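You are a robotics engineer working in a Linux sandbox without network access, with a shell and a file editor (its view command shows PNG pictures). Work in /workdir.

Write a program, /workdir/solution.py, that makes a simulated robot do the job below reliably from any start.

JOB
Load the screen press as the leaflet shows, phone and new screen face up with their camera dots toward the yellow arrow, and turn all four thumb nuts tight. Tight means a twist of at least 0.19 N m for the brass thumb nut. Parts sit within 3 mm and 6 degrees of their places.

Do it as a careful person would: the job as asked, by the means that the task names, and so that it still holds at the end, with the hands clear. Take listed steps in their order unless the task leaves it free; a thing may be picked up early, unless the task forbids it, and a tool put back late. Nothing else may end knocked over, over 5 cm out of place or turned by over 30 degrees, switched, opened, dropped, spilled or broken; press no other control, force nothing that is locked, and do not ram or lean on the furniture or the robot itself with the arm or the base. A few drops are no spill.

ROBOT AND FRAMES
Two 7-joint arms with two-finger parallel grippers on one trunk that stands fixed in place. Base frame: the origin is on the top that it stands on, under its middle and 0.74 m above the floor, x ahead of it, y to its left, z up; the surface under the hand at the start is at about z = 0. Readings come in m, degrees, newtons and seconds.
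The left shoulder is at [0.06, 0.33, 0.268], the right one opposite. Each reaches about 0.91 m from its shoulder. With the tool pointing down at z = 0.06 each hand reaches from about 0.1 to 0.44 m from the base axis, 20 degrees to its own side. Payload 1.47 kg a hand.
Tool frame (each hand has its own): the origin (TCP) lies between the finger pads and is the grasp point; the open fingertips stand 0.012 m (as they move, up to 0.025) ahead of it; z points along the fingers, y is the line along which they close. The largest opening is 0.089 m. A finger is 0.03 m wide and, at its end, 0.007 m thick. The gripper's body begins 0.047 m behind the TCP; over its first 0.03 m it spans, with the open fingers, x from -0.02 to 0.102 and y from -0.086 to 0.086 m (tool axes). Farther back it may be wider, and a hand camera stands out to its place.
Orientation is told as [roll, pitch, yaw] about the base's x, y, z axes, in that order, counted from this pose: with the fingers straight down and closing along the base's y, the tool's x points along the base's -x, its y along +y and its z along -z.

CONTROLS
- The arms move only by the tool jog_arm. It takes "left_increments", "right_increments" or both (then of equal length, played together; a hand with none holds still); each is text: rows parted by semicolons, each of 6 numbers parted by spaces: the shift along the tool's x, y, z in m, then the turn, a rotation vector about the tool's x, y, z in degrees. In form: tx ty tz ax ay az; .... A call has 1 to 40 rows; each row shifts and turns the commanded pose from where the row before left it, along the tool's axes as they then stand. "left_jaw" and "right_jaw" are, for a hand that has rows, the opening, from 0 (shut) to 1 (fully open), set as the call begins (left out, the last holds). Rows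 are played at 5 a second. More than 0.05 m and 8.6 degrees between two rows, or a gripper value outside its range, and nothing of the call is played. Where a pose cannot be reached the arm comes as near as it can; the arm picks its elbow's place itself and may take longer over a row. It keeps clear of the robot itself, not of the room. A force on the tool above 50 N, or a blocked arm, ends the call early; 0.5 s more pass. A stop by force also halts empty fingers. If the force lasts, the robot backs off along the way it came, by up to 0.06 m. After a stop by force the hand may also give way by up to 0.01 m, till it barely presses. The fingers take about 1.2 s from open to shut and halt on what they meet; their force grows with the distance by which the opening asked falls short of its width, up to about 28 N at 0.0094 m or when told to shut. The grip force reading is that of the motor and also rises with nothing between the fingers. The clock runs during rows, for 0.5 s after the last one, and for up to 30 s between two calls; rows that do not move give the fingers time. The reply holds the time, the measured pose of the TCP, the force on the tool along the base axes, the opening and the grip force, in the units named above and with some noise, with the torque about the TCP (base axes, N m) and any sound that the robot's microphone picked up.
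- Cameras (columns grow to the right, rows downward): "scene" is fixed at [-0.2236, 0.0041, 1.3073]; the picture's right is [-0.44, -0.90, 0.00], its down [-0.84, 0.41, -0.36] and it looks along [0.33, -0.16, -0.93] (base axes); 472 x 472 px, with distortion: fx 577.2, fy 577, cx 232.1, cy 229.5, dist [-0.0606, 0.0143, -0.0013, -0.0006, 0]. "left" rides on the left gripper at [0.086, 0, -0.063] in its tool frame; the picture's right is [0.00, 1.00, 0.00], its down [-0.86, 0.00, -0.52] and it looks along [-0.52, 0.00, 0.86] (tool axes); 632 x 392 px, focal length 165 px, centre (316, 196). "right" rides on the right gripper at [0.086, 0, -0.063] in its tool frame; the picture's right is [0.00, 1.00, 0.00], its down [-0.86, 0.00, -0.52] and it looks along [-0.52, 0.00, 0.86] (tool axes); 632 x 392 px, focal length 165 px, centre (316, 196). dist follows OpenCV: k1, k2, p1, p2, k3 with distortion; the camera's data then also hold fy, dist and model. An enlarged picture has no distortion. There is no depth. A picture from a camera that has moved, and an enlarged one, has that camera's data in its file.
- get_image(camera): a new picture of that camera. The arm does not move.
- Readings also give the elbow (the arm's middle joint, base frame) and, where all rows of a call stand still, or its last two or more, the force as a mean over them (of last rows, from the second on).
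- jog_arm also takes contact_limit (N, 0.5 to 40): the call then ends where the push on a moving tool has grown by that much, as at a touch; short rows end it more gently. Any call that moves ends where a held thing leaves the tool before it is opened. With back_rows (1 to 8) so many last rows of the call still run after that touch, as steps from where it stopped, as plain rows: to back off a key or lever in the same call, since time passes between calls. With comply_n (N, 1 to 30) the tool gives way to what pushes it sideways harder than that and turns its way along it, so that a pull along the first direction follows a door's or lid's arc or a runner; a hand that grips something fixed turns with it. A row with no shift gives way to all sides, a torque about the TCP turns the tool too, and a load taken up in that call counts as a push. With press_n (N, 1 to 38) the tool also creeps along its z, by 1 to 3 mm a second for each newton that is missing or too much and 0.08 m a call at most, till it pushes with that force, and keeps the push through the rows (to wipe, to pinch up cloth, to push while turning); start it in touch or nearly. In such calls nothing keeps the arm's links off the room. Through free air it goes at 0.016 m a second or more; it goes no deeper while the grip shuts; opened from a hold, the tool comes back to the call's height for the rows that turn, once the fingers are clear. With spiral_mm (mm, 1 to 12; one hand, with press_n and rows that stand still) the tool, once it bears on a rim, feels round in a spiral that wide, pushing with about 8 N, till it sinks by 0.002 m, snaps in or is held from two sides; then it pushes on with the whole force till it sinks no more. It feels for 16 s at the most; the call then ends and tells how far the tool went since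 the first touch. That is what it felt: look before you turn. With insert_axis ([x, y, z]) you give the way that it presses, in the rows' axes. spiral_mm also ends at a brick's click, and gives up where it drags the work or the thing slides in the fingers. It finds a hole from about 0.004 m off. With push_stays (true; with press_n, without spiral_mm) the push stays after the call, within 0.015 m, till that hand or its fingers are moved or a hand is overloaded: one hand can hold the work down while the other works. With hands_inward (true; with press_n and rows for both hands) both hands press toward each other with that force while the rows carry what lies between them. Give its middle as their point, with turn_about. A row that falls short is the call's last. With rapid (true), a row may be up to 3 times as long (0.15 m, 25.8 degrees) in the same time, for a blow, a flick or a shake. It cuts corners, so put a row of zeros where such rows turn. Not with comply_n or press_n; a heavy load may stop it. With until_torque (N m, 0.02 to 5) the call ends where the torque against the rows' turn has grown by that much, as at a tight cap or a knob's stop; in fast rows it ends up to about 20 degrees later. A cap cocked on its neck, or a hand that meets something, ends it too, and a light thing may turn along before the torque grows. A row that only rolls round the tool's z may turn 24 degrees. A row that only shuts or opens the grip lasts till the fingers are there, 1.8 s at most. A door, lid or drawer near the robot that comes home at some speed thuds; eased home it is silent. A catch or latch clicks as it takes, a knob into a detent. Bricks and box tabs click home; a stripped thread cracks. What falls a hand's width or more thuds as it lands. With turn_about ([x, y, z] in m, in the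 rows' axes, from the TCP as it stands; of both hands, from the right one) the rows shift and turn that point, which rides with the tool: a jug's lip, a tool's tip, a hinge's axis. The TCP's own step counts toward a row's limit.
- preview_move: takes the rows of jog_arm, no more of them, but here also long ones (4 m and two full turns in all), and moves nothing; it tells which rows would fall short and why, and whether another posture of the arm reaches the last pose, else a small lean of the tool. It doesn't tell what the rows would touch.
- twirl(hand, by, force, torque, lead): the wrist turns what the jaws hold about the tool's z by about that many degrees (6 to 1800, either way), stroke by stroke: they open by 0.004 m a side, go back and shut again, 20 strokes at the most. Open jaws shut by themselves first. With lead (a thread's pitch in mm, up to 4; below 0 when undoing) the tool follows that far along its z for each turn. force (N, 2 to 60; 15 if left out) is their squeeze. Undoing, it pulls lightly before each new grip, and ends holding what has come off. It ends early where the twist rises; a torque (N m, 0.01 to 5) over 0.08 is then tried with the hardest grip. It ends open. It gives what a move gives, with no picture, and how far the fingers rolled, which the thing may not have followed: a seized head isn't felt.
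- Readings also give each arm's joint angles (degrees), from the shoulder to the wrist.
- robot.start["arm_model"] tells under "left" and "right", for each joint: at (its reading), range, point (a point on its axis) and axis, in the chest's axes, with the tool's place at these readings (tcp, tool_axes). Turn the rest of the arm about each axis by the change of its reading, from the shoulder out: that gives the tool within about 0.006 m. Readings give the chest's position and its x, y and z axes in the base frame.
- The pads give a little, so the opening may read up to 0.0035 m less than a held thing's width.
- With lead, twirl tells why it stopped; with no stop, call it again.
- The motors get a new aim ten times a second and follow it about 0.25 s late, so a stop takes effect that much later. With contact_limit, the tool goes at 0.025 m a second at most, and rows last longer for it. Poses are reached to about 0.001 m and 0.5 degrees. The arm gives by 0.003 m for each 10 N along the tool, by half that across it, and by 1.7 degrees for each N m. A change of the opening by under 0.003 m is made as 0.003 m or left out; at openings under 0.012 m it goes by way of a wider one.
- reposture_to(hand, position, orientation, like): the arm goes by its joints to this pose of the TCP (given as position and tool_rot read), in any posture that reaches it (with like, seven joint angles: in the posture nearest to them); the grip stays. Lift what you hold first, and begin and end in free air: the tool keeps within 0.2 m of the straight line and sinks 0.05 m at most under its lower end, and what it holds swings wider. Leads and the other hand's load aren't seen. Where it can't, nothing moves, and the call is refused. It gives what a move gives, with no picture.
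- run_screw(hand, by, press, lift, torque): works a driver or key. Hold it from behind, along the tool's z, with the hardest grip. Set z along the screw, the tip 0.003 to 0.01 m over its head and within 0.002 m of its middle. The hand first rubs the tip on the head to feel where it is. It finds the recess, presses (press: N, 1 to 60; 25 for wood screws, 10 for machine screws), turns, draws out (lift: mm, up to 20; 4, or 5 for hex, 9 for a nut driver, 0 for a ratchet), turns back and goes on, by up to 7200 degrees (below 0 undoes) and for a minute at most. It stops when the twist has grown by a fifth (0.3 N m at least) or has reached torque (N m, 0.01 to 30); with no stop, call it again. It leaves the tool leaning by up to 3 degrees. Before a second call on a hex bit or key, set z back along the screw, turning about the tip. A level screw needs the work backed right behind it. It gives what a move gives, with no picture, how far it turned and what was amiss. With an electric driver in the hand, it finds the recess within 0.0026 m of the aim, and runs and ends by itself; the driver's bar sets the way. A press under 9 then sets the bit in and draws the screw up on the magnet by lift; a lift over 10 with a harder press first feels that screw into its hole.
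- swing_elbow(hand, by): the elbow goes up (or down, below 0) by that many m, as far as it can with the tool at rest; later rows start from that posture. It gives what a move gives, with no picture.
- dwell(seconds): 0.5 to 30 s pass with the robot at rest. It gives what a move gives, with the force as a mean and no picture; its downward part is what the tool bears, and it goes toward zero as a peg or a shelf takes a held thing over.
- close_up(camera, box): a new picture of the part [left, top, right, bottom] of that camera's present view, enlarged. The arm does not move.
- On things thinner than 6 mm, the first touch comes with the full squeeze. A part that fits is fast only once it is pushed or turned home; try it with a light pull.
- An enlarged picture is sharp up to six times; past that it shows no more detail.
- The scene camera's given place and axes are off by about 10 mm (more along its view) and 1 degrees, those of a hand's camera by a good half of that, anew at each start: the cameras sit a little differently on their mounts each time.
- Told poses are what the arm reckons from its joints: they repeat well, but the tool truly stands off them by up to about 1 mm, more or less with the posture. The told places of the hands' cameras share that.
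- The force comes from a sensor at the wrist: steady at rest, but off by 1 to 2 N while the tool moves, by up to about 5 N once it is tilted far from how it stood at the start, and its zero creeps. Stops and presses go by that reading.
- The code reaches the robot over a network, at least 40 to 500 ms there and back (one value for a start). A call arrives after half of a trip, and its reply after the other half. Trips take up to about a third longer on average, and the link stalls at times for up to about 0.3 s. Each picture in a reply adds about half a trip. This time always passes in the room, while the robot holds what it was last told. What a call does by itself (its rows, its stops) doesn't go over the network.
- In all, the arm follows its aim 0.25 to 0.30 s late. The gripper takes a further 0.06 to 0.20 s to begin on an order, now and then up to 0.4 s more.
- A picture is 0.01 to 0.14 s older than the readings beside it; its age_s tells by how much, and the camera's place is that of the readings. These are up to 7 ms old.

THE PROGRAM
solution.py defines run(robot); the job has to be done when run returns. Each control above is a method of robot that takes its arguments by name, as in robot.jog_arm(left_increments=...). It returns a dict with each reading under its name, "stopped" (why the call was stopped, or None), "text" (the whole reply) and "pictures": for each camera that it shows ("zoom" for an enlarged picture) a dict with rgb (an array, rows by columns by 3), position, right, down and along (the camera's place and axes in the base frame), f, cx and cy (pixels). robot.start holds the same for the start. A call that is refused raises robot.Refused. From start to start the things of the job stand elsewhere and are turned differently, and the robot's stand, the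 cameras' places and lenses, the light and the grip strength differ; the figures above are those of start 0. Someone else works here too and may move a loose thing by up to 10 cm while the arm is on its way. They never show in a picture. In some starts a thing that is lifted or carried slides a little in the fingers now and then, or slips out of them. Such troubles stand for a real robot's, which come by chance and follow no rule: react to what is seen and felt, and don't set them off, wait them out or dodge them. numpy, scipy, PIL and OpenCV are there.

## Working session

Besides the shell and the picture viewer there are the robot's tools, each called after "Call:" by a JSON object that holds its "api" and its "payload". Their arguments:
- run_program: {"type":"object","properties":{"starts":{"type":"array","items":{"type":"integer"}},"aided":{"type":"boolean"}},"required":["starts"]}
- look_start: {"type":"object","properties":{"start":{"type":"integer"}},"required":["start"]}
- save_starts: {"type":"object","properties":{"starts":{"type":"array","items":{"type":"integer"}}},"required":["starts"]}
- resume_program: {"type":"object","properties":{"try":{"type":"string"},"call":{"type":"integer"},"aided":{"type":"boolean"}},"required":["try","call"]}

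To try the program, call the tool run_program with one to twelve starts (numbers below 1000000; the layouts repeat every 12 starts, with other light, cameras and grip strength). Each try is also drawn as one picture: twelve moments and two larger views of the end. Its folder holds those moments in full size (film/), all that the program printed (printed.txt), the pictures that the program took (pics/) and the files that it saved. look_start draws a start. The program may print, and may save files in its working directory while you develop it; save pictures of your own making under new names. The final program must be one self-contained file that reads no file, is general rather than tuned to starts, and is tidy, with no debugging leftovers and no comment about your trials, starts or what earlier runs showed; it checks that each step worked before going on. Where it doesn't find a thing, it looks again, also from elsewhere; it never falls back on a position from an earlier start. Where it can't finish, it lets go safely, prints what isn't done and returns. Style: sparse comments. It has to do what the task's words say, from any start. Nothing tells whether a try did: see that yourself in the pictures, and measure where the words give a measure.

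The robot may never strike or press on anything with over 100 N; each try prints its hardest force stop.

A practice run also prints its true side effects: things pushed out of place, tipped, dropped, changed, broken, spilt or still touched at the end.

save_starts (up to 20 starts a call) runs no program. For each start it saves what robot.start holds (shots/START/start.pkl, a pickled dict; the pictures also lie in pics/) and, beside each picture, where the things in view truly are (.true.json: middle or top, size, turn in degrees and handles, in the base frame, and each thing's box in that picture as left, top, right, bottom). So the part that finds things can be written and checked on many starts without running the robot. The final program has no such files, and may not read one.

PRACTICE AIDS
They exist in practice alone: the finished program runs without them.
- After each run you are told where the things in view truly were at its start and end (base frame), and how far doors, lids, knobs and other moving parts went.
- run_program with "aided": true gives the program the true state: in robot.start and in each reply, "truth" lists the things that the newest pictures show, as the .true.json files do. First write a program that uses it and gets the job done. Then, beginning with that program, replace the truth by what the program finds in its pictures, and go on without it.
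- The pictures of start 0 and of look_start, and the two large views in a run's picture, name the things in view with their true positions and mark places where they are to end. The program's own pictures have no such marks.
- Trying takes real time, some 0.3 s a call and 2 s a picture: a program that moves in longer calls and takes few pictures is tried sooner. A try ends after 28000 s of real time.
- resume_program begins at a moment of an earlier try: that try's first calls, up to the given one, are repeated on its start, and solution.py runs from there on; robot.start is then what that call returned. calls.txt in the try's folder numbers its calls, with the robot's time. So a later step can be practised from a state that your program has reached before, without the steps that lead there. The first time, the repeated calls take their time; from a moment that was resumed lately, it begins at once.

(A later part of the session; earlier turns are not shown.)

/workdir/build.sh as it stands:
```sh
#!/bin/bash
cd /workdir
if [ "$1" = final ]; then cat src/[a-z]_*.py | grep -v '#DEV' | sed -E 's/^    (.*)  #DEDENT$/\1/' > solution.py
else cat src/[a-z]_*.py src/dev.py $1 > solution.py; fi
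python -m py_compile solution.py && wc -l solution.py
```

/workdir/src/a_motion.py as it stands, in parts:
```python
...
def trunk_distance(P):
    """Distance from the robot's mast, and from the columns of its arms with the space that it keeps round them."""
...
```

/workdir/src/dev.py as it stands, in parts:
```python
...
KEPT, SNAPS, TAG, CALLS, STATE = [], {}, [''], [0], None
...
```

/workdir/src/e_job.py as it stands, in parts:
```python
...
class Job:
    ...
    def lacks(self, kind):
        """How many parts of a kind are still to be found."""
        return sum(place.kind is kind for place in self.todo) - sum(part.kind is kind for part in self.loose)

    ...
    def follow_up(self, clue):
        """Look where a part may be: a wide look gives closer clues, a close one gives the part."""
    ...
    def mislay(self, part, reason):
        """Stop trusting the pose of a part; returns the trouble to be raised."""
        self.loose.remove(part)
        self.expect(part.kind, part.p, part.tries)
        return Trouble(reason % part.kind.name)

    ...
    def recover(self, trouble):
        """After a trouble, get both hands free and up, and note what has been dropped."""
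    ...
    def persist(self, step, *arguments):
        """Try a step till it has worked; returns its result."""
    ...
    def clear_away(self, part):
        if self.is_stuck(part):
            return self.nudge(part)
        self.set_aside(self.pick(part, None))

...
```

```bash
cd /workdir && cat > dev/column.py <<'E'

def work(self):
    self.persist(self.survey)
    rounds = [p for p in self.loose if p.kind.round]
    part = min(rounds, key=lambda p: trunk_distance(p.p * [1, 1, 0]))
    kind, where = part.kind, part.p.copy()
    self.places = [p for p in self.places if p.kind is kind]
    for _ in range(2):
        near = [p for p in self.loose if np.linalg.norm((p.p - where)[:2]) < .02]
        if not near: print('NOT FOUND'); return
        self.mislay(near[0], '%s'); n = len(KEPT)
        self.persist(self.follow_up, self.clues[0]); self.clues = []
        print(kind.name, where.round(4), 'views', len(KEPT) - n, [(p.p.round(4), round(p.match, 2)) for p in self.loose if np.linalg.norm((p.p - where)[:2]) < .02])
    for k in range(4):
        near = [p for p in self.loose if np.linalg.norm((p.p - where)[:2]) < .02]
        try:
            self.clear_away(near[0]); print('picked at try', k); return
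        except Trouble as e:
            print(e); self.recover(e)
            while self.clues and self.lacks(kind): self.follow_up(self.clues[0])
Job.work = work
E
./build.sh dev/column.py
```

```text
2269 solution.py
```

Call:
{"api": "run_program", "payload": {"starts": [304,112,136,226,302,309], "aided": true}}

```text
start 304: the program ran to its end; ended at 266 s after 153 calls; force stops 0; side effects: none; picture: runs/047_start304/film.png
truly, at the start (base frame, m): blue bed mat middle [0.192, -0.042, 0.015], turned -90.0 degrees; purple phone body middle [0.192, 0.048, 0.017], turned -90.0 degrees; new glass screen middle [0.195, -0.319, 0.014], turned -88.0 degrees; yellow cushion pad middle [0.198, -0.409, 0.015], turned -88.0 degrees; silver pressure plate middle [0.201, -0.499, 0.017], turned -88.0 degrees; red stop peg middle [0.355, -0.101, 0.016], turned 157.0 degrees; red stop peg middle [0.453, 0.07, 0.016], turned 65.0 degrees; white spacer sleeve middle [0.4, 0.111, 0.012], turned 138.0 degrees; red stop peg middle [0.377, -0.147, 0.016], turned -130.0 degrees; white spacer sleeve middle [0.407, -0.127, 0.012], turned -102.0 degrees; green cross bar middle [0.32, -0.329, 0.017], turned -84.0 degrees; green cross bar middle [0.362, -0.324, 0.017], turned -84.0 degrees; orange job token middle [0.14, 0.151, 0.016], turned -80.0 degrees; brass thumb nut middle [0.437, -0.572, 0.007], turned 56.0 degrees; brass thumb nut middle [0.371, -0.216, 0.007], turned 109.0 degrees; screen press leaflet middle [0.539, -0.186, 0.133], turned -90.0 degrees
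truly, at the end (base frame, m): blue bed mat middle [0.192, -0.042, 0.015], turned -90.0 degrees; purple phone body middle [0.192, 0.048, 0.017], turned -90.0 degrees; new glass screen middle [0.195, -0.319, 0.014], turned -88.0 degrees; yellow cushion pad middle [0.198, -0.409, 0.015], turned -88.0 degrees; silver pressure plate middle [0.201, -0.499, 0.017], turned -88.0 degrees; red stop peg middle [0.355, -0.101, 0.016], turned 157.0 degrees; red stop peg middle [0.453, 0.07, 0.016], turned 65.0 degrees; white spacer sleeve middle [0.4, 0.111, 0.012], turned 138.0 degrees; red stop peg middle [0.377, -0.147, 0.016], turned -130.0 degrees; white spacer sleeve middle [0.407, -0.127, 0.012], turned -102.0 degrees; green cross bar middle [0.32, -0.329, 0.017], turned -84.0 degrees; green cross bar middle [0.362, -0.324, 0.017], turned -84.0 degrees; orange job token middle [0.14, 0.151, 0.016], turned -80.0 degrees; brass thumb nut middle [0.437, -0.572, 0.007], turned 56.0 degrees; brass thumb nut middle [0.318, -0.561, 0.007], turned 94.0 degrees; brass thumb nut middle [0.371, -0.216, 0.007], turned 109.0 degrees
thumb nut [ 0.0409 -0.4094  0.0064] views 3 [(array([ 0.0411, -0.4096,  0.0065]), np.float64(0.68))]
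thumb nut [ 0.0409 -0.4094  0.0064] views 3 [(array([ 0.0413, -0.4097,  0.0065]), np.float64(0.58))]
picked at try 0
Counter()

start 112: the program ran to its end; ended at 277 s after 165 calls; force stops 0; side effects: none; picture: runs/047_start112/film.png
truly, at the start (base frame, m): blue bed mat middle [0.192, -0.042, 0.015], turned -90.0 degrees; purple phone body middle [0.192, 0.048, 0.017], turned -90.0 degrees; new glass screen middle [0.195, -0.319, 0.014], turned -88.0 degrees; yellow cushion pad middle [0.198, -0.409, 0.015], turned -88.0 degrees; silver pressure plate middle [0.201, -0.499, 0.017], turned -88.0 degrees; red stop peg middle [0.355, -0.101, 0.016], turned 157.0 degrees; white spacer sleeve middle [0.001, -0.093, 0.012], turned 72.0 degrees; red stop peg middle [0.453, 0.07, 0.016], turned 65.0 degrees; white spacer sleeve middle [0.4, 0.111, 0.012], turned 138.0 degrees; red stop peg middle [0.377, -0.147, 0.016], turned -130.0 degrees; white spacer sleeve middle [0.23, 0.201, 0.012], turned -171.0 degrees; red stop peg middle [0.193, 0.211, 0.016], turned -45.0 degrees; white spacer sleeve middle [0.407, -0.127, 0.012], turned -102.0 degrees; green cross bar middle [0.32, -0.329, 0.017], turned -84.0 degrees; green cross bar middle [0.362, -0.324, 0.017], turned -84.0 degrees; orange job token middle [0.14, 0.151, 0.016], turned -80.0 degrees
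truly, at the end (base frame, m): blue bed mat middle [0.192, -0.042, 0.015], turned -90.0 degrees; purple phone body middle [0.192, 0.048, 0.017], turned -90.0 degrees; new glass screen middle [0.195, -0.319, 0.014], turned -88.0 degrees; yellow cushion pad middle [0.198, -0.409, 0.015], turned -88.0 degrees; silver pressure plate middle [0.201, -0.499, 0.017], turned -88.0 degrees; red stop peg middle [0.355, -0.101, 0.016], turned 157.0 degrees; white spacer sleeve middle [0.001, -0.093, 0.012], turned 72.0 degrees; red stop peg middle [0.453, 0.07, 0.016], turned 65.0 degrees; white spacer sleeve middle [0.4, 0.111, 0.012], turned 138.0 degrees; red stop peg middle [0.377, -0.147, 0.016], turned -130.0 degrees; white spacer sleeve middle [0.23, 0.201, 0.012], turned -171.0 degrees; red stop peg middle [0.193, 0.211, 0.016], turned -45.0 degrees; white spacer sleeve middle [0.407, -0.127, 0.012], turned -102.0 degrees; green cross bar middle [0.32, -0.329, 0.017], turned -84.0 degrees; green cross bar middle [0.362, -0.324, 0.017], turned -84.0 degrees; orange job token middle [0.14, 0.151, 0.016], turned -80.0 degrees
thumb nut [ 0.0393 -0.4067  0.0065] views 3 [(array([ 0.0402, -0.4076,  0.0065]), np.float64(0.54))]
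thumb nut [ 0.0393 -0.4067  0.0065] views 3 [(array([ 0.0404, -0.4073,  0.0065]), np.float64(0.69))]
picked at try 0
Counter()

start 136: the program ran to its end; ended at 242 s after 165 calls; force stops 0; side effects: none; picture: runs/047_start136/film.png
truly, at the start (base frame, m): blue bed mat middle [0.192, -0.042, 0.015], turned -90.0 degrees; purple phone body middle [0.192, 0.048, 0.017], turned -90.0 degrees; new glass screen middle [0.195, -0.319, 0.014], turned -88.0 degrees; yellow cushion pad middle [0.198, -0.409, 0.015], turned -88.0 degrees; silver pressure plate middle [0.201, -0.499, 0.017], turned -88.0 degrees; red stop peg middle [0.355, -0.101, 0.016], turned 157.0 degrees; white spacer sleeve middle [0.001, -0.093, 0.012], turned 72.0 degrees; red stop peg middle [0.453, 0.07, 0.016], turned 65.0 degrees; white spacer sleeve middle [0.4, 0.111, 0.012], turned 138.0 degrees; red stop peg middle [0.377, -0.147, 0.016], turned -130.0 degrees; white spacer sleeve middle [0.23, 0.201, 0.012], turned -171.0 degrees; red stop peg middle [0.193, 0.211, 0.016], turned -45.0 degrees; white spacer sleeve middle [0.407, -0.127, 0.012], turned -102.0 degrees; green cross bar middle [0.32, -0.329, 0.017], turned -84.0 degrees; green cross bar middle [0.362, -0.324, 0.017], turned -84.0 degrees; orange job token middle [0.14, 0.151, 0.016], turned -80.0 degrees
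truly, at the end (base frame, m): blue bed mat middle [0.192, -0.042, 0.015], turned -90.0 degrees; purple phone body middle [0.192, 0.048, 0.017], turned -90.0 degrees; new glass screen middle [0.195, -0.319, 0.014], turned -88.0 degrees; yellow cushion pad middle [0.198, -0.409, 0.015], turned -88.0 degrees; silver pressure plate middle [0.201, -0.499, 0.017], turned -88.0 degrees; red stop peg middle [0.355, -0.101, 0.016], turned 157.0 degrees; white spacer sleeve middle [0.001, -0.093, 0.012], turned 72.0 degrees; red stop peg middle [0.453, 0.07, 0.016], turned 65.0 degrees; white spacer sleeve middle [0.4, 0.111, 0.012], turned 138.0 degrees; red stop peg middle [0.377, -0.147, 0.016], turned -130.0 degrees; white spacer sleeve middle [0.23, 0.201, 0.012], turned -171.0 degrees; red stop peg middle [0.193, 0.211, 0.016], turned -45.0 degrees; white spacer sleeve middle [0.407, -0.127, 0.012], turned -102.0 degrees; green cross bar middle [0.32, -0.329, 0.017], turned -84.0 degrees; green cross bar middle [0.362, -0.324, 0.017], turned -84.0 degrees; orange job token middle [0.14, 0.151, 0.016], turned -80.0 degrees
thumb nut [ 0.0413 -0.4093  0.0065] views 3 [(array([ 0.0413, -0.4093,  0.0065]), np.float64(0.61))]
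thumb nut [ 0.0413 -0.4093  0.0065] views 3 [(array([ 0.0414, -0.4092,  0.0065]), np.float64(0.59))]
picked at try 0
Counter()

start 226: the program ran to its end; ended at 268 s after 146 calls; force stops 0; side effects: none; picture: runs/047_start226/film.png
truly, at the start (base frame, m): blue bed mat middle [0.195, -0.041, 0.015], turned -91.0 degrees; purple phone body middle [0.198, 0.049, 0.017], turned -91.0 degrees; new glass screen middle [0.195, -0.294, 0.014], turned -92.0 degrees; yellow cushion pad middle [0.192, -0.384, 0.015], turned -92.0 degrees; silver pressure plate middle [0.188, -0.474, 0.017], turned -92.0 degrees; white spacer sleeve middle [0.099, -0.069, 0.012], turned 10.0 degrees; red stop peg middle [0.297, 0.224, 0.016], turned -61.0 degrees; white spacer sleeve middle [0.041, 0.109, 0.012], turned -167.0 degrees; red stop peg middle [0.331, 0.119, 0.016], turned 155.0 degrees; white spacer sleeve middle [0.405, 0.085, 0.012], turned 166.0 degrees; green cross bar middle [0.303, -0.337, 0.017], turned -90.0 degrees; green cross bar middle [0.345, -0.337, 0.017], turned -90.0 degrees; orange job token middle [0.295, 0.174, 0.016], turned -78.0 degrees; brass thumb nut middle [0.398, -0.523, 0.007], turned 166.0 degrees; brass thumb nut middle [0.294, -0.576, 0.007], turned 69.0 degrees; brass thumb nut middle [0.364, -0.178, 0.007], turned 84.0 degrees
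truly, at the end (base frame, m): blue bed mat middle [0.195, -0.041, 0.015], turned -91.0 degrees; purple phone body middle [0.198, 0.049, 0.017], turned -91.0 degrees; new glass screen middle [0.195, -0.294, 0.014], turned -92.0 degrees; yellow cushion pad middle [0.192, -0.384, 0.015], turned -92.0 degrees; silver pressure plate middle [0.188, -0.474, 0.017], turned -92.0 degrees; red stop peg middle [0.099, -0.14, 0.016], turned -131.0 degrees; white spacer sleeve middle [0.099, -0.069, 0.012], turned 10.0 degrees; red stop peg middle [0.297, 0.224, 0.016], turned -61.0 degrees; white spacer sleeve middle [0.041, 0.109, 0.012], turned -167.0 degrees; red stop peg middle [0.331, 0.119, 0.016], turned 155.0 degrees; white spacer sleeve middle [0.34, 0.22, 0.012], turned -33.0 degrees; red stop peg middle [0.102, -0.222, 0.016], turned 138.0 degrees; white spacer sleeve middle [0.405, 0.085, 0.012], turned 166.0 degrees; green cross bar middle [0.303, -0.337, 0.017], turned -90.0 degrees; green cross bar middle [0.345, -0.337, 0.017], turned -90.0 degrees; orange job token middle [0.295, 0.174, 0.016], turned -78.0 degrees
white sleeve [ 0.0749 -0.0226  0.0115] views 3 [(array([ 0.0763, -0.0223,  0.0125]), np.float64(0.56))]
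white sleeve [ 0.0749 -0.0226  0.0115] views 3 [(array([ 0.0764, -0.0221,  0.0125]), np.float64(0.54))]
picked at try 0
Counter()

start 302: the program ran to its end; ended at 239 s after 138 calls; force stops 0; side effects: none; picture: runs/047_start302/film.png
truly, at the start (base frame, m): blue bed mat middle [0.192, -0.042, 0.015], turned -90.0 degrees; purple phone body middle [0.192, 0.048, 0.017], turned -90.0 degrees; new glass screen middle [0.196, -0.318, 0.014], turned -91.0 degrees; yellow cushion pad middle [0.194, -0.408, 0.015], turned -91.0 degrees; silver pressure plate middle [0.192, -0.498, 0.017], turned -91.0 degrees; red stop peg middle [0.158, 0.171, 0.016], turned -104.0 degrees; white spacer sleeve middle [0.197, 0.182, 0.012], turned -122.0 degrees; red stop peg middle [0.437, 0.121, 0.016], turned 4.0 degrees; white spacer sleeve middle [0.406, 0.068, 0.012], turned 43.0 degrees; white spacer sleeve middle [0.374, -0.219, 0.012], turned -68.0 degrees; green cross bar middle [0.309, -0.321, 0.017], turned -94.0 degrees; green cross bar middle [0.351, -0.324, 0.017], turned -94.0 degrees; orange job token middle [0.082, 0.068, 0.016], turned -107.0 degrees; brass thumb nut middle [0.437, -0.381, 0.007], turned 83.0 degrees; brass thumb nut middle [-0.013, -0.218, 0.007], turned -101.0 degrees; brass thumb nut middle [0.323, -0.437, 0.012], turned 121.0 degrees
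truly, at the end (base frame, m): blue bed mat middle [0.192, -0.042, 0.015], turned -90.0 degrees; purple phone body middle [0.192, 0.048, 0.017], turned -90.0 degrees; new glass screen middle [0.196, -0.318, 0.014], turned -91.0 degrees; yellow cushion pad middle [0.194, -0.408, 0.015], turned -91.0 degrees; silver pressure plate middle [0.192, -0.498, 0.017], turned -91.0 degrees; red stop peg middle [0.158, 0.171, 0.016], turned -104.0 degrees; white spacer sleeve middle [0.197, 0.182, 0.012], turned -122.0 degrees; red stop peg middle [0.08, -0.15, 0.016], turned 85.0 degrees; white spacer sleeve middle [0.3, 0.2, 0.012], turned -29.0 degrees; red stop peg middle [0.437, 0.121, 0.016], turned 4.0 degrees; white spacer sleeve middle [0.406, 0.068, 0.012], turned 43.0 degrees; red stop peg middle [0.097, -0.047, 0.016], turned -166.0 degrees; white spacer sleeve middle [0.374, -0.219, 0.012], turned -68.0 degrees; green cross bar middle [0.309, -0.321, 0.017], turned -94.0 degrees; green cross bar middle [0.351, -0.324, 0.017], turned -94.0 degrees; orange job token middle [0.082, 0.068, 0.016], turned -107.0 degrees
white sleeve [0.1424 0.2586 0.0115] views 3 [(array([0.1429, 0.2581, 0.0125]), np.float64(0.7))]
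white sleeve [0.1424 0.2586 0.0115] views 3 [(array([0.1431, 0.258 , 0.0125]), np.float64(0.79))]
picked at try 0
Counter()

start 309: the program ran to its end; ended at 231 s after 150 calls; force stops 0; side effects: none; picture: runs/047_start309/film.png
truly, at the start (base frame, m): blue bed mat middle [0.192, -0.042, 0.015], turned -90.0 degrees; purple phone body middle [0.192, 0.048, 0.017], turned -90.0 degrees; new glass screen middle [0.192, -0.302, 0.014], turned -90.0 degrees; yellow cushion pad middle [0.192, -0.392, 0.015], turned -90.0 degrees; silver pressure plate middle [0.192, -0.482, 0.017], turned -90.0 degrees; red stop peg middle [0.379, -0.145, 0.016], turned -96.0 degrees; white spacer sleeve middle [0.399, -0.049, 0.017], turned 103.0 degrees; red stop peg middle [0.284, 0.137, 0.016], turned 170.0 degrees; white spacer sleeve middle [0.408, -0.181, 0.012], turned -119.0 degrees; red stop peg middle [0.367, -0.112, 0.016], turned 49.0 degrees; white spacer sleeve middle [0.028, -0.139, 0.012], turned -2.0 degrees; red stop peg middle [0.174, 0.198, 0.016], turned -7.0 degrees; white spacer sleeve middle [0.057, -0.193, 0.012], turned -172.0 degrees; green cross bar middle [0.305, -0.324, 0.017], turned -85.0 degrees; green cross bar middle [0.346, -0.32, 0.017], turned -85.0 degrees; brass thumb nut middle [0.105, -0.589, 0.007], turned 106.0 degrees
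truly, at the end (base frame, m): blue bed mat middle [0.192, -0.042, 0.015], turned -90.0 degrees; purple phone body middle [0.192, 0.048, 0.017], turned -90.0 degrees; new glass screen middle [0.192, -0.302, 0.014], turned -90.0 degrees; yellow cushion pad middle [0.192, -0.392, 0.015], turned -90.0 degrees; silver pressure plate middle [0.192, -0.482, 0.017], turned -90.0 degrees; red stop peg middle [0.379, -0.145, 0.016], turned -96.0 degrees; white spacer sleeve middle [0.399, -0.049, 0.017], turned 103.0 degrees; red stop peg middle [0.284, 0.137, 0.016], turned 170.0 degrees; white spacer sleeve middle [0.408, -0.181, 0.012], turned -119.0 degrees; red stop peg middle [0.367, -0.112, 0.016], turned 49.0 degrees; white spacer sleeve middle [0.028, -0.139, 0.012], turned -2.0 degrees; red stop peg middle [0.174, 0.198, 0.016], turned -7.0 degrees; white spacer sleeve middle [0.299, -0.54, 0.012], turned 38.0 degrees; green cross bar middle [0.305, -0.324, 0.017], turned -85.0 degrees; green cross bar middle [0.346, -0.32, 0.017], turned -85.0 degrees; orange job token middle [0.226, 0.181, 0.016], turned -92.0 degrees
white sleeve [ 0.0567 -0.1931  0.0138] views 3 [(array([ 0.0559, -0.193 ,  0.0125]), np.float64(0.71))]
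white sleeve [ 0.0567 -0.1931  0.0138] views 3 [(array([ 0.0559, -0.1927,  0.0125]), np.float64(0.68))]
picked at try 0
Counter()
```

```bash
cd /workdir && ./build.sh && cp -r src old/src_048
```

```text
2248 solution.py
```

Call:
{"api": "run_program", "payload": {"starts": [312,313,314,315,316,317,318,319,320,321,322,323]}}

```text
start 312: the program ran to its end; ended at 3734 s after 1981 calls; force stops 0; side effects: none; picture: runs/048_start312/film.png
truly, at the start (base frame, m): blue bed mat middle [0.158, -0.048, 0.015], turned -97.0 degrees; purple phone body middle [0.169, 0.041, 0.017], turned -97.0 degrees; new glass screen middle [0.204, -0.288, 0.014], turned -88.0 degrees; yellow cushion pad middle [0.207, -0.378, 0.015], turned -88.0 degrees; silver pressure plate middle [0.209, -0.468, 0.017], turned -88.0 degrees; red stop peg middle [0.144, 0.192, 0.016], turned 143.0 degrees; white spacer sleeve middle [0.41, 0.131, 0.012], turned -44.0 degrees; red stop peg middle [0.35, 0.111, 0.016], turned 143.0 degrees; white spacer sleeve middle [0.367, -0.12, 0.012], turned -63.0 degrees; red stop peg middle [0.41, 0.028, 0.016], turned -141.0 degrees; white spacer sleeve middle [0.397, -0.193, 0.012], turned 171.0 degrees; white spacer sleeve middle [0.284, 0.131, 0.012], turned 174.0 degrees; green cross bar middle [0.311, -0.332, 0.017], turned -90.0 degrees; green cross bar middle [0.353, -0.332, 0.017], turned -90.0 degrees; orange job token middle [0.186, 0.144, 0.016], turned -82.0 degrees; brass thumb nut middle [0.171, -0.568, 0.007], turned -131.0 degrees
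truly, at the end (base frame, m): blue bed mat middle [0.231, -0.172, 0.018], turned -90.0 degrees; purple phone body middle [0.233, -0.172, 0.023], turned -90.0 degrees; new glass screen middle [0.233, -0.172, 0.028], turned -90.0 degrees; yellow cushion pad middle [0.231, -0.172, 0.031], turned -90.0 degrees; silver pressure plate middle [0.232, -0.173, 0.037], turned -90.0 degrees; white spacer sleeve middle [0.187, -0.123, 0.028], turned -88.0 degrees; red stop peg middle [0.258, -0.139, 0.022], turned 13.0 degrees; white spacer sleeve middle [0.276, -0.221, 0.028], turned 106.0 degrees; red stop peg middle [0.206, -0.206, 0.022], turned -56.0 degrees; white spacer sleeve middle [0.187, -0.221, 0.028], turned 2.0 degrees; red stop peg middle [0.165, -0.19, 0.022], turned -153.0 degrees; white spacer sleeve middle [0.277, -0.122, 0.028], turned 58.0 degrees; green cross bar middle [0.276, -0.171, 0.045], turned -90.0 degrees; green cross bar middle [0.186, -0.172, 0.045], turned -90.0 degrees; orange job token middle [0.152, -0.13, 0.019], turned -155.0 degrees; brass thumb nut middle [0.187, -0.221, 0.055], turned -64.0 degrees
LOST phone [ 0.232  -0.1721  0.1241]
LOST new screen [ 0.2125 -0.2893  0.1257]
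LOST new screen [ 0.2305 -0.1726  0.0686]
LOST cross bar [ 0.3103 -0.3319  0.1247]
LOST cross bar [ 0.277  -0.1766  0.0943]
LOST thumb nut [ 0.5376 -0.4303  0.1255]
LOST thumb nut [ 0.26   -0.5404  0.1254]
LOST job token [ 0.1532 -0.131   0.1244]
Counter({'stopped in row 6 (right hand): the held th': 4, 'the fingers meet something beside the job ': 3, 'stopped in row 3 (right hand): the held th': 2, 'the fingers meet something beside the thum': 2, 'stopped in row 9 (left hand): the held thi': 1, 'the fingers meet something beside the phon': 1, 'the fingers do not close on the cross bar': 1, 'the cross bar has slipped out': 1, 'stopped in row 12 (left hand): the held th': 1})

start 313: the program ran to its end; ended at 2025 s after 984 calls; force stops 0; side effects: none; picture: runs/048_start313/film.png
truly, at the start (base frame, m): blue bed mat middle [0.18, -0.038, 0.015], turned -77.0 degrees; purple phone body middle [0.16, 0.05, 0.017], turned -77.0 degrees; new glass screen middle [0.191, -0.292, 0.014], turned -89.0 degrees; yellow cushion pad middle [0.192, -0.382, 0.015], turned -89.0 degrees; silver pressure plate middle [0.193, -0.472, 0.017], turned -89.0 degrees; red stop peg middle [0.287, 0.178, 0.016], turned 96.0 degrees; white spacer sleeve middle [0.399, 0.087, 0.012], turned 40.0 degrees; red stop peg middle [0.367, -0.127, 0.016], turned -165.0 degrees; white spacer sleeve middle [0.231, 0.165, 0.012], turned 122.0 degrees; red stop peg middle [0.304, 0.118, 0.016], turned 75.0 degrees; white spacer sleeve middle [0.334, 0.153, 0.012], turned -42.0 degrees; red stop peg middle [0.409, -0.086, 0.016], turned 143.0 degrees; white spacer sleeve middle [0.387, -0.187, 0.012], turned -34.0 degrees; green cross bar middle [0.298, -0.343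, 0.017], turned -91.0 degrees; green cross bar middle [0.34, -0.343, 0.017], turned -91.0 degrees; orange job token middle [0.146, 0.139, 0.016], turned -93.0 degrees
truly, at the end (base frame, m): blue bed mat middle [0.232, -0.171, 0.018], turned -89.0 degrees; purple phone body middle [0.23, -0.172, 0.023], turned -90.0 degrees; new glass screen middle [0.231, -0.171, 0.028], turned -91.0 degrees; yellow cushion pad middle [0.231, -0.173, 0.031], turned -90.0 degrees; silver pressure plate middle [0.232, -0.173, 0.037], turned -90.0 degrees; red stop peg middle [0.297, -0.154, 0.022], turned 66.0 degrees; white spacer sleeve middle [0.276, -0.22, 0.028], turned 154.0 degrees; red stop peg middle [0.164, -0.19, 0.022], turned -141.0 degrees; white spacer sleeve middle [0.275, -0.123, 0.028], turned 56.0 degrees; red stop peg middle [0.256, -0.138, 0.022], turned -7.0 degrees; white spacer sleeve middle [0.185, -0.124, 0.028], turned 38.0 degrees; red stop peg middle [0.205, -0.206, 0.022], turned 139.0 degrees; white spacer sleeve middle [0.186, -0.221, 0.028], turned 156.0 degrees; green cross bar middle [0.276, -0.172, 0.045], turned -90.0 degrees; green cross bar middle [0.186, -0.172, 0.045], turned -90.0 degrees; orange job token middle [0.15, -0.131, 0.019], turned -103.0 degrees
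Counter()

start 314: the program ran to its end; ended at 2445 s after 1303 calls; force stops 0; side effects: none; picture: runs/048_start314/film.png
truly, at the start (base frame, m): blue bed mat middle [0.192, -0.042, 0.015], turned -90.0 degrees; purple phone body middle [0.192, 0.048, 0.017], turned -90.0 degrees; new glass screen middle [0.196, -0.318, 0.014], turned -91.0 degrees; yellow cushion pad middle [0.194, -0.408, 0.015], turned -91.0 degrees; silver pressure plate middle [0.192, -0.498, 0.017], turned -91.0 degrees; white spacer sleeve middle [0.197, 0.182, 0.012], turned -122.0 degrees; white spacer sleeve middle [0.143, 0.258, 0.012], turned -56.0 degrees; red stop peg middle [0.437, 0.121, 0.016], turned 4.0 degrees; white spacer sleeve middle [0.406, 0.068, 0.012], turned 43.0 degrees; white spacer sleeve middle [0.374, -0.219, 0.012], turned -68.0 degrees; green cross bar middle [0.309, -0.321, 0.017], turned -94.0 degrees; green cross bar middle [0.351, -0.324, 0.017], turned -94.0 degrees; orange job token middle [0.082, 0.068, 0.016], turned -107.0 degrees; brass thumb nut middle [0.437, -0.381, 0.007], turned 83.0 degrees; brass thumb nut middle [-0.013, -0.218, 0.007], turned -101.0 degrees; brass thumb nut middle [0.323, -0.437, 0.012], turned 121.0 degrees
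truly, at the end (base frame, m): blue bed mat middle [0.231, -0.172, 0.018], turned -90.0 degrees; purple phone body middle [0.232, -0.171, 0.023], turned -90.0 degrees; new glass screen middle [0.23, -0.171, 0.028], turned -90.0 degrees; yellow cushion pad middle [0.231, -0.171, 0.031], turned -90.0 degrees; silver pressure plate middle [0.232, -0.171, 0.037], turned -89.0 degrees; red stop peg middle [0.164, -0.19, 0.022], turned 48.0 degrees; white spacer sleeve middle [0.186, -0.123, 0.028], turned -23.0 degrees; red stop peg middle [0.257, -0.138, 0.022], turned 30.0 degrees; white spacer sleeve middle [0.277, -0.221, 0.028], turned 159.0 degrees; red stop peg middle [0.206, -0.206, 0.022], turned -35.0 degrees; white spacer sleeve middle [0.187, -0.221, 0.028], turned 138.0 degrees; green cross bar middle [0.277, -0.172, 0.045], turned -90.0 degrees; green cross bar middle [0.186, -0.172, 0.045], turned -90.0 degrees; orange job token middle [0.15, -0.13, 0.019], turned -147.0 degrees; brass thumb nut middle [0.186, -0.123, 0.055], turned 117.0 degrees; brass thumb nut middle [0.276, -0.123, 0.055], turned 162.0 degrees
LOST new screen [ 0.2158 -0.3162  0.1252]
LOST white sleeve [0.3199 0.0183 0.1413]
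Counter({'stopped in row 6 (right hand): the held th': 1, 'stopped in row 18 (left hand): the held th': 1, 'the left arm fell short': 1})

start 315: the program ran to its end; ended at 2351 s after 1126 calls; force stops 0; side effects: none; picture: runs/048_start315/film.png
truly, at the start (base frame, m): blue bed mat middle [0.149, -0.043, 0.015], turned -99.0 degrees; purple phone body middle [0.164, 0.046, 0.017], turned -99.0 degrees; new glass screen middle [0.185, -0.286, 0.014], turned -90.0 degrees; yellow cushion pad middle [0.185, -0.376, 0.015], turned -90.0 degrees; silver pressure plate middle [0.186, -0.466, 0.017], turned -90.0 degrees; red stop peg middle [0.397, -0.095, 0.016], turned -47.0 degrees; white spacer sleeve middle [0.436, 0.146, 0.012], turned 135.0 degrees; red stop peg middle [0.401, -0.257, 0.016], turned 118.0 degrees; white spacer sleeve middle [0.271, -0.058, 0.012], turned -147.0 degrees; red stop peg middle [0.415, 0.008, 0.016], turned -9.0 degrees; white spacer sleeve middle [0.314, 0.219, 0.012], turned 121.0 degrees; red stop peg middle [0.402, 0.06, 0.016], turned -92.0 degrees; white spacer sleeve middle [0.4, -0.148, 0.012], turned -17.0 degrees; green cross bar middle [0.296, -0.334, 0.017], turned -86.0 degrees; green cross bar middle [0.337, -0.331, 0.017], turned -86.0 degrees; orange job token middle [0.343, 0.159, 0.016], turned -80.0 degrees
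truly, at the end (base frame, m): blue bed mat middle [0.233, -0.172, 0.018], turned -90.0 degrees; purple phone body middle [0.231, -0.172, 0.023], turned -90.0 degrees; new glass screen middle [0.231, -0.17, 0.028], turned -90.0 degrees; yellow cushion pad middle [0.231, -0.171, 0.031], turned -90.0 degrees; silver pressure plate middle [0.231, -0.173, 0.037], turned -90.0 degrees; red stop peg middle [0.205, -0.206, 0.022], turned -8.0 degrees; white spacer sleeve middle [0.186, -0.123, 0.028], turned 84.0 degrees; red stop peg middle [0.165, -0.19, 0.022], turned 155.0 degrees; white spacer sleeve middle [0.277, -0.221, 0.028], turned -45.0 degrees; white spacer sleeve middle [0.277, -0.123, 0.028], turned -24.0 degrees; red stop peg middle [0.299, -0.154, 0.022], turned -118.0 degrees; white spacer sleeve middle [0.186, -0.221, 0.028], turned -158.0 degrees; green cross bar middle [0.186, -0.173, 0.045], turned -90.0 degrees; green cross bar middle [0.277, -0.173, 0.045], turned -90.0 degrees; orange job token middle [0.151, -0.13, 0.019], turned -108.0 degrees; brass thumb nut middle [0.277, -0.123, 0.055], turned 36.0 degrees
Counter({'the phone does not go in': 1, 'the white sleeve has moved': 1})

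start 316: the program ran to its end; ended at 2334 s after 1089 calls; force stops 0; side effects: none; picture: runs/048_start316/film.png
truly, at the start (base frame, m): blue bed mat middle [0.192, -0.042, 0.015], turned -90.0 degrees; purple phone body middle [0.192, 0.048, 0.017], turned -90.0 degrees; new glass screen middle [0.195, -0.319, 0.014], turned -88.0 degrees; yellow cushion pad middle [0.198, -0.409, 0.015], turned -88.0 degrees; silver pressure plate middle [0.201, -0.499, 0.017], turned -88.0 degrees; red stop peg middle [0.355, -0.101, 0.016], turned 157.0 degrees; red stop peg middle [0.453, 0.07, 0.016], turned 65.0 degrees; white spacer sleeve middle [0.4, 0.111, 0.012], turned 138.0 degrees; red stop peg middle [0.377, -0.147, 0.016], turned -130.0 degrees; white spacer sleeve middle [0.23, 0.201, 0.012], turned -171.0 degrees; red stop peg middle [0.193, 0.211, 0.016], turned -45.0 degrees; white spacer sleeve middle [0.407, -0.127, 0.012], turned -102.0 degrees; green cross bar middle [0.32, -0.329, 0.017], turned -84.0 degrees; green cross bar middle [0.362, -0.324, 0.017], turned -84.0 degrees; orange job token middle [0.14, 0.151, 0.016], turned -80.0 degrees; brass thumb nut middle [0.437, -0.572, 0.007], turned 56.0 degrees
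truly, at the end (base frame, m): blue bed mat middle [0.231, -0.172, 0.018], turned -90.0 degrees; purple phone body middle [0.231, -0.171, 0.023], turned -90.0 degrees; new glass screen middle [0.232, -0.171, 0.028], turned -90.0 degrees; yellow cushion pad middle [0.231, -0.171, 0.031], turned -90.0 degrees; silver pressure plate middle [0.232, -0.171, 0.037], turned -90.0 degrees; white spacer sleeve middle [0.276, -0.221, 0.028], turned 151.0 degrees; red stop peg middle [0.258, -0.138, 0.022], turned -75.0 degrees; white spacer sleeve middle [0.187, -0.122, 0.028], turned 110.0 degrees; red stop peg middle [0.165, -0.19, 0.022], turned -108.0 degrees; white spacer sleeve middle [0.277, -0.122, 0.028], turned 32.0 degrees; red stop peg middle [0.298, -0.154, 0.022], turned -64.0 degrees; white spacer sleeve middle [0.187, -0.22, 0.028], turned 91.0 degrees; green cross bar middle [0.186, -0.171, 0.045], turned -90.0 degrees; green cross bar middle [0.276, -0.173, 0.045], turned -90.0 degrees; orange job token middle [0.153, -0.13, 0.019], turned -76.0 degrees; brass thumb nut middle [0.187, -0.221, 0.055], turned 95.0 degrees
Counter()

start 317: the program ran to its end; ended at 2170 s after 1062 calls; force stops 0; side effects: none; picture: runs/048_start317/film.png
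truly, at the start (base frame, m): blue bed mat middle [0.194, -0.057, 0.015], turned -88.0 degrees; purple phone body middle [0.191, 0.033, 0.017], turned -88.0 degrees; new glass screen middle [0.192, -0.302, 0.014], turned -90.0 degrees; yellow cushion pad middle [0.192, -0.392, 0.015], turned -90.0 degrees; silver pressure plate middle [0.192, -0.482, 0.017], turned -90.0 degrees; white spacer sleeve middle [0.391, -0.243, 0.012], turned 28.0 degrees; red stop peg middle [0.369, -0.142, 0.016], turned 75.0 degrees; white spacer sleeve middle [0.088, 0.098, 0.012], turned 96.0 degrees; red stop peg middle [0.355, -0.211, 0.016], turned -55.0 degrees; white spacer sleeve middle [0.339, 0.095, 0.017], turned 125.0 degrees; red stop peg middle [0.306, -0.078, 0.016], turned 171.0 degrees; white spacer sleeve middle [0.41, -0.29, 0.012], turned -179.0 degrees; green cross bar middle [0.311, -0.332, 0.017], turned -90.0 degrees; green cross bar middle [0.353, -0.332, 0.017], turned -90.0 degrees; orange job token middle [0.289, 0.165, 0.016], turned -98.0 degrees; brass thumb nut middle [0.079, -0.216, 0.007], turned 161.0 degrees
truly, at the end (base frame, m): blue bed mat middle [0.231, -0.172, 0.018], turned -90.0 degrees; purple phone body middle [0.232, -0.173, 0.023], turned -90.0 degrees; new glass screen middle [0.232, -0.173, 0.028], turned -90.0 degrees; yellow cushion pad middle [0.231, -0.173, 0.031], turned -90.0 degrees; silver pressure plate middle [0.232, -0.173, 0.037], turned -90.0 degrees; red stop peg middle [0.206, -0.206, 0.022], turned 9.0 degrees; white spacer sleeve middle [0.276, -0.221, 0.028], turned -118.0 degrees; red stop peg middle [0.258, -0.139, 0.022], turned -1.0 degrees; red stop peg middle [0.165, -0.19, 0.022], turned -17.0 degrees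; white spacer sleeve middle [0.187, -0.124, 0.028], turned 89.0 degrees; red stop peg middle [0.299, -0.154, 0.022], turned 166.0 degrees; white spacer sleeve middle [0.186, -0.221, 0.028], turned 26.0 degrees; green cross bar middle [0.276, -0.172, 0.045], turned -90.0 degrees; green cross bar middle [0.187, -0.172, 0.045], turned -90.0 degrees; orange job token middle [0.152, -0.13, 0.019], turned -108.0 degrees; brass thumb nut middle [0.277, -0.123, 0.055], turned -92.0 degrees
Counter({'the white sleeve has moved': 1})

start 318: the program ran to its end; ended at 2164 s after 1069 calls; force stops 0; side effects: none; picture: runs/048_start318/film.png
truly, at the start (base frame, m): blue bed mat middle [0.13, -0.029, 0.015], turned -95.0 degrees; purple phone body middle [0.137, 0.061, 0.017], turned -95.0 degrees; new glass screen middle [0.188, -0.299, 0.014], turned -88.0 degrees; yellow cushion pad middle [0.192, -0.389, 0.015], turned -88.0 degrees; silver pressure plate middle [0.196, -0.479, 0.017], turned -88.0 degrees; red stop peg middle [0.418, -0.008, 0.016], turned -38.0 degrees; white spacer sleeve middle [0.239, -0.008, 0.012], turned 97.0 degrees; red stop peg middle [0.422, -0.04, 0.016], turned 74.0 degrees; white spacer sleeve middle [0.405, 0.09, 0.012], turned 79.0 degrees; red stop peg middle [0.416, -0.251, 0.016], turned 66.0 degrees; white spacer sleeve middle [0.423, -0.317, 0.012], turned 174.0 degrees; red stop peg middle [0.408, -0.104, 0.016], turned -17.0 degrees; white spacer sleeve middle [0.134, 0.153, 0.012], turned 119.0 degrees; green cross bar middle [0.312, -0.363, 0.017], turned -85.0 degrees; green cross bar middle [0.353, -0.36, 0.017], turned -85.0 degrees; orange job token middle [0.252, 0.124, 0.016], turned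 -108.0 degrees
truly, at the end (base frame, m): blue bed mat middle [0.232, -0.172, 0.018], turned -90.0 degrees; purple phone body middle [0.231, -0.172, 0.023], turned -91.0 degrees; new glass screen middle [0.232, -0.171, 0.028], turned -91.0 degrees; yellow cushion pad middle [0.234, -0.172, 0.031], turned -91.0 degrees; silver pressure plate middle [0.232, -0.171, 0.037], turned -91.0 degrees; red stop peg middle [0.299, -0.154, 0.022], turned -63.0 degrees; white spacer sleeve middle [0.277, -0.22, 0.028], turned -133.0 degrees; red stop peg middle [0.258, -0.138, 0.022], turned -7.0 degrees; white spacer sleeve middle [0.186, -0.123, 0.028], turned 42.0 degrees; red stop peg middle [0.165, -0.19, 0.022], turned 116.0 degrees; white spacer sleeve middle [0.187, -0.22, 0.028], turned 35.0 degrees; red stop peg middle [0.206, -0.206, 0.022], turned 24.0 degrees; green cross bar middle [0.186, -0.172, 0.045], turned -90.0 degrees; green cross bar middle [0.276, -0.171, 0.045], turned -90.0 degrees; orange job token middle [0.153, -0.129, 0.019], turned -104.0 degrees; brass thumb nut middle [0.277, -0.221, 0.055], turned 93.0 degrees
Counter()

start 319: the program ran to its end; ended at 2129 s after 1123 calls; force stops 0; side effects: none; picture: runs/048_start319/film.png
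truly, at the start (base frame, m): blue bed mat middle [0.192, -0.042, 0.015], turned -90.0 degrees; purple phone body middle [0.192, 0.048, 0.017], turned -90.0 degrees; new glass screen middle [0.192, -0.302, 0.014], turned -90.0 degrees; yellow cushion pad middle [0.192, -0.392, 0.015], turned -90.0 degrees; silver pressure plate middle [0.192, -0.482, 0.017], turned -90.0 degrees; red stop peg middle [0.285, 0.121, 0.016], turned 177.0 degrees; white spacer sleeve middle [0.387, -0.215, 0.012], turned 132.0 degrees; red stop peg middle [0.207, 0.215, 0.016], turned 124.0 degrees; white spacer sleeve middle [0.084, -0.024, 0.012], turned 150.0 degrees; white spacer sleeve middle [0.234, 0.117, 0.012], turned 165.0 degrees; white spacer sleeve middle [0.412, 0.011, 0.012], turned 8.0 degrees; green cross bar middle [0.352, -0.326, 0.017], turned -104.0 degrees; green cross bar middle [0.393, -0.336, 0.017], turned -104.0 degrees; orange job token middle [0.279, 0.185, 0.016], turned -122.0 degrees; brass thumb nut middle [0.024, -0.197, 0.007], turned -18.0 degrees; brass thumb nut middle [0.062, -0.522, 0.007], turned -110.0 degrees
truly, at the end (base frame, m): blue bed mat middle [0.232, -0.172, 0.018], turned -90.0 degrees; purple phone body middle [0.233, -0.171, 0.023], turned -90.0 degrees; new glass screen middle [0.231, -0.171, 0.028], turned -90.0 degrees; yellow cushion pad middle [0.231, -0.171, 0.031], turned -90.0 degrees; silver pressure plate middle [0.233, -0.172, 0.037], turned -90.0 degrees; red stop peg middle [0.258, -0.138, 0.022], turned 66.0 degrees; white spacer sleeve middle [0.188, -0.221, 0.028], turned -25.0 degrees; red stop peg middle [0.299, -0.154, 0.022], turned 94.0 degrees; white spacer sleeve middle [0.277, -0.122, 0.028], turned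 -178.0 degrees; red stop peg middle [0.165, -0.19, 0.022], turned -55.0 degrees; white spacer sleeve middle [0.187, -0.122, 0.028], turned 132.0 degrees; red stop peg middle [0.206, -0.206, 0.022], turned 103.0 degrees; white spacer sleeve middle [0.277, -0.22, 0.028], turned 136.0 degrees; green cross bar middle [0.276, -0.171, 0.045], turned -90.0 degrees; green cross bar middle [0.186, -0.172, 0.045], turned -90.0 degrees; orange job token middle [0.151, -0.13, 0.019], turned -169.0 degrees
Counter({'the white sleeve is not where it was': 1})

start 320: the program ran to its end; ended at 2108 s after 1115 calls; force stops 0; side effects: none; picture: runs/048_start320/film.png
truly, at the start (base frame, m): blue bed mat middle [0.166, -0.048, 0.015], turned -98.0 degrees; purple phone body middle [0.178, 0.041, 0.017], turned -98.0 degrees; new glass screen middle [0.192, -0.302, 0.014], turned -90.0 degrees; yellow cushion pad middle [0.192, -0.392, 0.015], turned -90.0 degrees; silver pressure plate middle [0.192, -0.482, 0.017], turned -90.0 degrees; red stop peg middle [0.406, -0.195, 0.016], turned 41.0 degrees; white spacer sleeve middle [0.219, 0.257, 0.012], turned -44.0 degrees; red stop peg middle [0.393, -0.227, 0.016], turned 47.0 degrees; white spacer sleeve middle [0.396, -0.096, 0.012], turned 115.0 degrees; red stop peg middle [0.325, 0.104, 0.021], turned 5.0 degrees; white spacer sleeve middle [0.366, -0.174, 0.012], turned 102.0 degrees; red stop peg middle [0.42, -0.346, 0.016], turned 39.0 degrees; white spacer sleeve middle [0.467, 0.035, 0.012], turned 154.0 degrees; green cross bar middle [0.31, -0.324, 0.017], turned -90.0 degrees; green cross bar middle [0.352, -0.323, 0.017], turned -90.0 degrees; orange job token middle [0.219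, 0.169, 0.016], turned -95.0 degrees
truly, at the end (base frame, m): new glass screen middle [0.232, -0.171, 0.028], turned -90.0 degrees; yellow cushion pad middle [0.231, -0.172, 0.031], turned -90.0 degrees; silver pressure plate middle [0.233, -0.172, 0.037], turned -91.0 degrees; red stop peg middle [0.258, -0.138, 0.022], turned -9.0 degrees; red stop peg middle [0.206, -0.206, 0.022], turned 97.0 degrees; white spacer sleeve middle [0.277, -0.221, 0.028], turned -30.0 degrees; red stop peg middle [0.299, -0.154, 0.022], turned -18.0 degrees; white spacer sleeve middle [0.187, -0.22, 0.028], turned -69.0 degrees; red stop peg middle [0.165, -0.19, 0.022], turned 95.0 degrees; white spacer sleeve middle [0.188, -0.123, 0.028], turned 86.0 degrees; green cross bar middle [0.277, -0.173, 0.045], turned -90.0 degrees; green cross bar middle [0.187, -0.171, 0.045], turned -90.0 degrees; orange job token middle [0.153, -0.129, 0.019], turned -109.0 degrees; brass thumb nut middle [0.277, -0.221, 0.055], turned -144.0 degrees; brass thumb nut middle [0.277, -0.123, 0.055], turned 81.0 degrees; brass thumb nut middle [0.187, -0.221, 0.055], turned -121.0 degrees
LOST cross bar [ 0.2773 -0.1742  0.125 ]
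Counter({'stopped in row 7 (right hand): the held th': 1})

start 321: the program ran to its end; ended at 1992 s after 1020 calls; force stops 0; side effects: none; picture: runs/048_start321/film.png
truly, at the start (base frame, m): blue bed mat middle [0.192, -0.042, 0.015], turned -90.0 degrees; purple phone body middle [0.192, 0.048, 0.017], turned -90.0 degrees; new glass screen middle [0.192, -0.302, 0.014], turned -90.0 degrees; yellow cushion pad middle [0.192, -0.392, 0.015], turned -90.0 degrees; silver pressure plate middle [0.192, -0.482, 0.017], turned -90.0 degrees; red stop peg middle [0.379, -0.145, 0.016], turned -96.0 degrees; white spacer sleeve middle [0.399, -0.049, 0.017], turned 103.0 degrees; red stop peg middle [0.284, 0.137, 0.016], turned 170.0 degrees; white spacer sleeve middle [0.408, -0.181, 0.012], turned -119.0 degrees; red stop peg middle [0.367, -0.112, 0.016], turned 49.0 degrees; white spacer sleeve middle [0.028, -0.139, 0.012], turned -2.0 degrees; red stop peg middle [0.174, 0.198, 0.016], turned -7.0 degrees; white spacer sleeve middle [0.057, -0.193, 0.012], turned -172.0 degrees; green cross bar middle [0.305, -0.324, 0.017], turned -85.0 degrees; green cross bar middle [0.346, -0.32, 0.017], turned -85.0 degrees; orange job token middle [0.226, 0.181, 0.016], turned -92.0 degrees
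truly, at the end (base frame, m): blue bed mat middle [0.232, -0.172, 0.018], turned -90.0 degrees; purple phone body middle [0.232, -0.172, 0.023], turned -90.0 degrees; new glass screen middle [0.232, -0.171, 0.028], turned -90.0 degrees; yellow cushion pad middle [0.232, -0.17, 0.031], turned -90.0 degrees; silver pressure plate middle [0.232, -0.172, 0.037], turned -90.0 degrees; red stop peg middle [0.166, -0.19, 0.022], turned -74.0 degrees; white spacer sleeve middle [0.277, -0.122, 0.028], turned 158.0 degrees; red stop peg middle [0.258, -0.138, 0.022], turned 63.0 degrees; white spacer sleeve middle [0.277, -0.22, 0.028], turned 139.0 degrees; red stop peg middle [0.206, -0.206, 0.022], turned 44.0 degrees; white spacer sleeve middle [0.188, -0.123, 0.028], turned -48.0 degrees; white spacer sleeve middle [0.187, -0.22, 0.028], turned 59.0 degrees; green cross bar middle [0.188, -0.171, 0.045], turned -90.0 degrees; green cross bar middle [0.277, -0.172, 0.045], turned -90.0 degrees; orange job token middle [0.153, -0.129, 0.019], turned -57.0 degrees; brass thumb nut middle [0.187, -0.221, 0.055], turned -152.0 degrees
Counter()

start 322: the program ran to its end; ended at 2046 s after 1078 calls; force stops 0; side effects: none; picture: runs/048_start322/film.png
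truly, at the start (base frame, m): blue bed mat middle [0.195, -0.041, 0.015], turned -91.0 degrees; purple phone body middle [0.198, 0.049, 0.017], turned -91.0 degrees; new glass screen middle [0.195, -0.295, 0.014], turned -92.0 degrees; yellow cushion pad middle [0.192, -0.384, 0.015], turned -92.0 degrees; red stop peg middle [0.298, 0.224, 0.016], turned -61.0 degrees; red stop peg middle [0.332, 0.119, 0.016], turned 155.0 degrees; white spacer sleeve middle [0.405, 0.084, 0.012], turned 166.0 degrees; green cross bar middle [0.303, -0.337, 0.017], turned -90.0 degrees; green cross bar middle [0.345, -0.337, 0.017], turned -90.0 degrees; orange job token middle [0.295, 0.174, 0.016], turned -78.0 degrees; brass thumb nut middle [0.398, -0.523, 0.007], turned 166.0 degrees; brass thumb nut middle [0.294, -0.577, 0.007], turned 69.0 degrees; brass thumb nut middle [0.364, -0.178, 0.007], turned 84.0 degrees; screen press leaflet middle [0.543, -0.142, 0.133], turned -90.0 degrees; clamp rest middle [0.324, -0.397, 0.007], turned -90.0 degrees; peg rest middle [0.332, 0.003, 0.008], turned -90.0 degrees
truly, at the end (base frame, m): silver pressure plate middle [0.232, -0.172, 0.037], turned -90.0 degrees; red stop peg middle [0.206, -0.206, 0.022], turned 119.0 degrees; white spacer sleeve middle [0.186, -0.221, 0.028], turned -175.0 degrees; red stop peg middle [0.298, -0.154, 0.022], turned -107.0 degrees; white spacer sleeve middle [0.187, -0.123, 0.028], turned 132.0 degrees; red stop peg middle [0.258, -0.138, 0.022], turned -180.0 degrees; red stop peg middle [0.165, -0.19, 0.022], turned 128.0 degrees; white spacer sleeve middle [0.277, -0.222, 0.028], turned -122.0 degrees; green cross bar middle [0.188, -0.172, 0.045], turned -90.0 degrees; green cross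 bar middle [0.276, -0.172, 0.045], turned -90.0 degrees; orange job token middle [0.152, -0.13, 0.019], turned -86.0 degrees; brass thumb nut middle [0.187, -0.123, 0.055], turned -125.0 degrees; brass thumb nut middle [0.277, -0.221, 0.055], turned 122.0 degrees; brass thumb nut middle [0.187, -0.221, 0.055], turned 153.0 degrees; brass thumb nut middle [0.277, -0.123, 0.055], turned 82.0 degrees; clamp rest middle [0.324, -0.397, 0.007], turned -90.0 degrees
Counter({'the white sleeve is not where it was': 1})

start 323: the program ran to its end; ended at 2427 s after 1242 calls; force stops 0; side effects: none; picture: runs/048_start323/film.png
truly, at the start (base frame, m): blue bed mat middle [0.177, -0.055, 0.015], turned -90.0 degrees; purple phone body middle [0.177, 0.035, 0.017], turned -90.0 degrees; new glass screen middle [0.192, -0.302, 0.014], turned -90.0 degrees; yellow cushion pad middle [0.192, -0.392, 0.015], turned -90.0 degrees; silver pressure plate middle [0.192, -0.482, 0.017], turned -90.0 degrees; red stop peg middle [0.396, -0.201, 0.016], turned -71.0 degrees; white spacer sleeve middle [0.368, -0.135, 0.012], turned -15.0 degrees; red stop peg middle [0.401, 0.182, 0.016], turned 76.0 degrees; white spacer sleeve middle [0.271, 0.162, 0.012], turned -125.0 degrees; red stop peg middle [0.175, 0.109, 0.016], turned -71.0 degrees; white spacer sleeve middle [0.219, 0.148, 0.012], turned -3.0 degrees; red stop peg middle [0.396, -0.01, 0.016], turned 108.0 degrees; white spacer sleeve middle [0.366, -0.199, 0.012], turned 76.0 degrees; green cross bar middle [0.35, -0.328, 0.017], turned -89.0 degrees; green cross bar middle [0.392, -0.327, 0.017], turned -89.0 degrees; orange job token middle [0.124, 0.167, 0.016], turned -76.0 degrees
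truly, at the end (base frame, m): blue bed mat middle [0.232, -0.172, 0.018], turned -90.0 degrees; purple phone body middle [0.231, -0.173, 0.023], turned -90.0 degrees; new glass screen middle [0.232, -0.173, 0.028], turned -90.0 degrees; yellow cushion pad middle [0.231, -0.173, 0.031], turned -90.0 degrees; silver pressure plate middle [0.23, -0.173, 0.037], turned 90.0 degrees; white spacer sleeve middle [0.276, -0.221, 0.028], turned 155.0 degrees; red stop peg middle [0.258, -0.138, 0.022], turned -27.0 degrees; white spacer sleeve middle [0.277, -0.123, 0.028], turned 119.0 degrees; red stop peg middle [0.206, -0.206, 0.022], turned -27.0 degrees; white spacer sleeve middle [0.187, -0.123, 0.028], turned -31.0 degrees; red stop peg middle [0.165, -0.19, 0.022], turned 88.0 degrees; white spacer sleeve middle [0.187, -0.221, 0.028], turned -127.0 degrees; green cross bar middle [0.186, -0.171, 0.045], turned -90.0 degrees; green cross bar middle [0.277, -0.173, 0.045], turned -90.0 degrees; orange job token middle [0.151, -0.129, 0.019], turned -78.0 degrees; brass thumb nut middle [0.277, -0.123, 0.055], turned 85.0 degrees
LOST cushion pad [ 0.2478 -0.219   0.1241]
LOST cross bar [ 0.3502 -0.3283  0.1193]
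LOST thumb nut [ 0.4028 -0.5756  0.1249]
Counter({'stopped in row 10 (right hand): the held t': 1, 'stopped in row 5 (right hand): the held th': 1, 'stopped in row 6 (right hand): the held th': 1})
```

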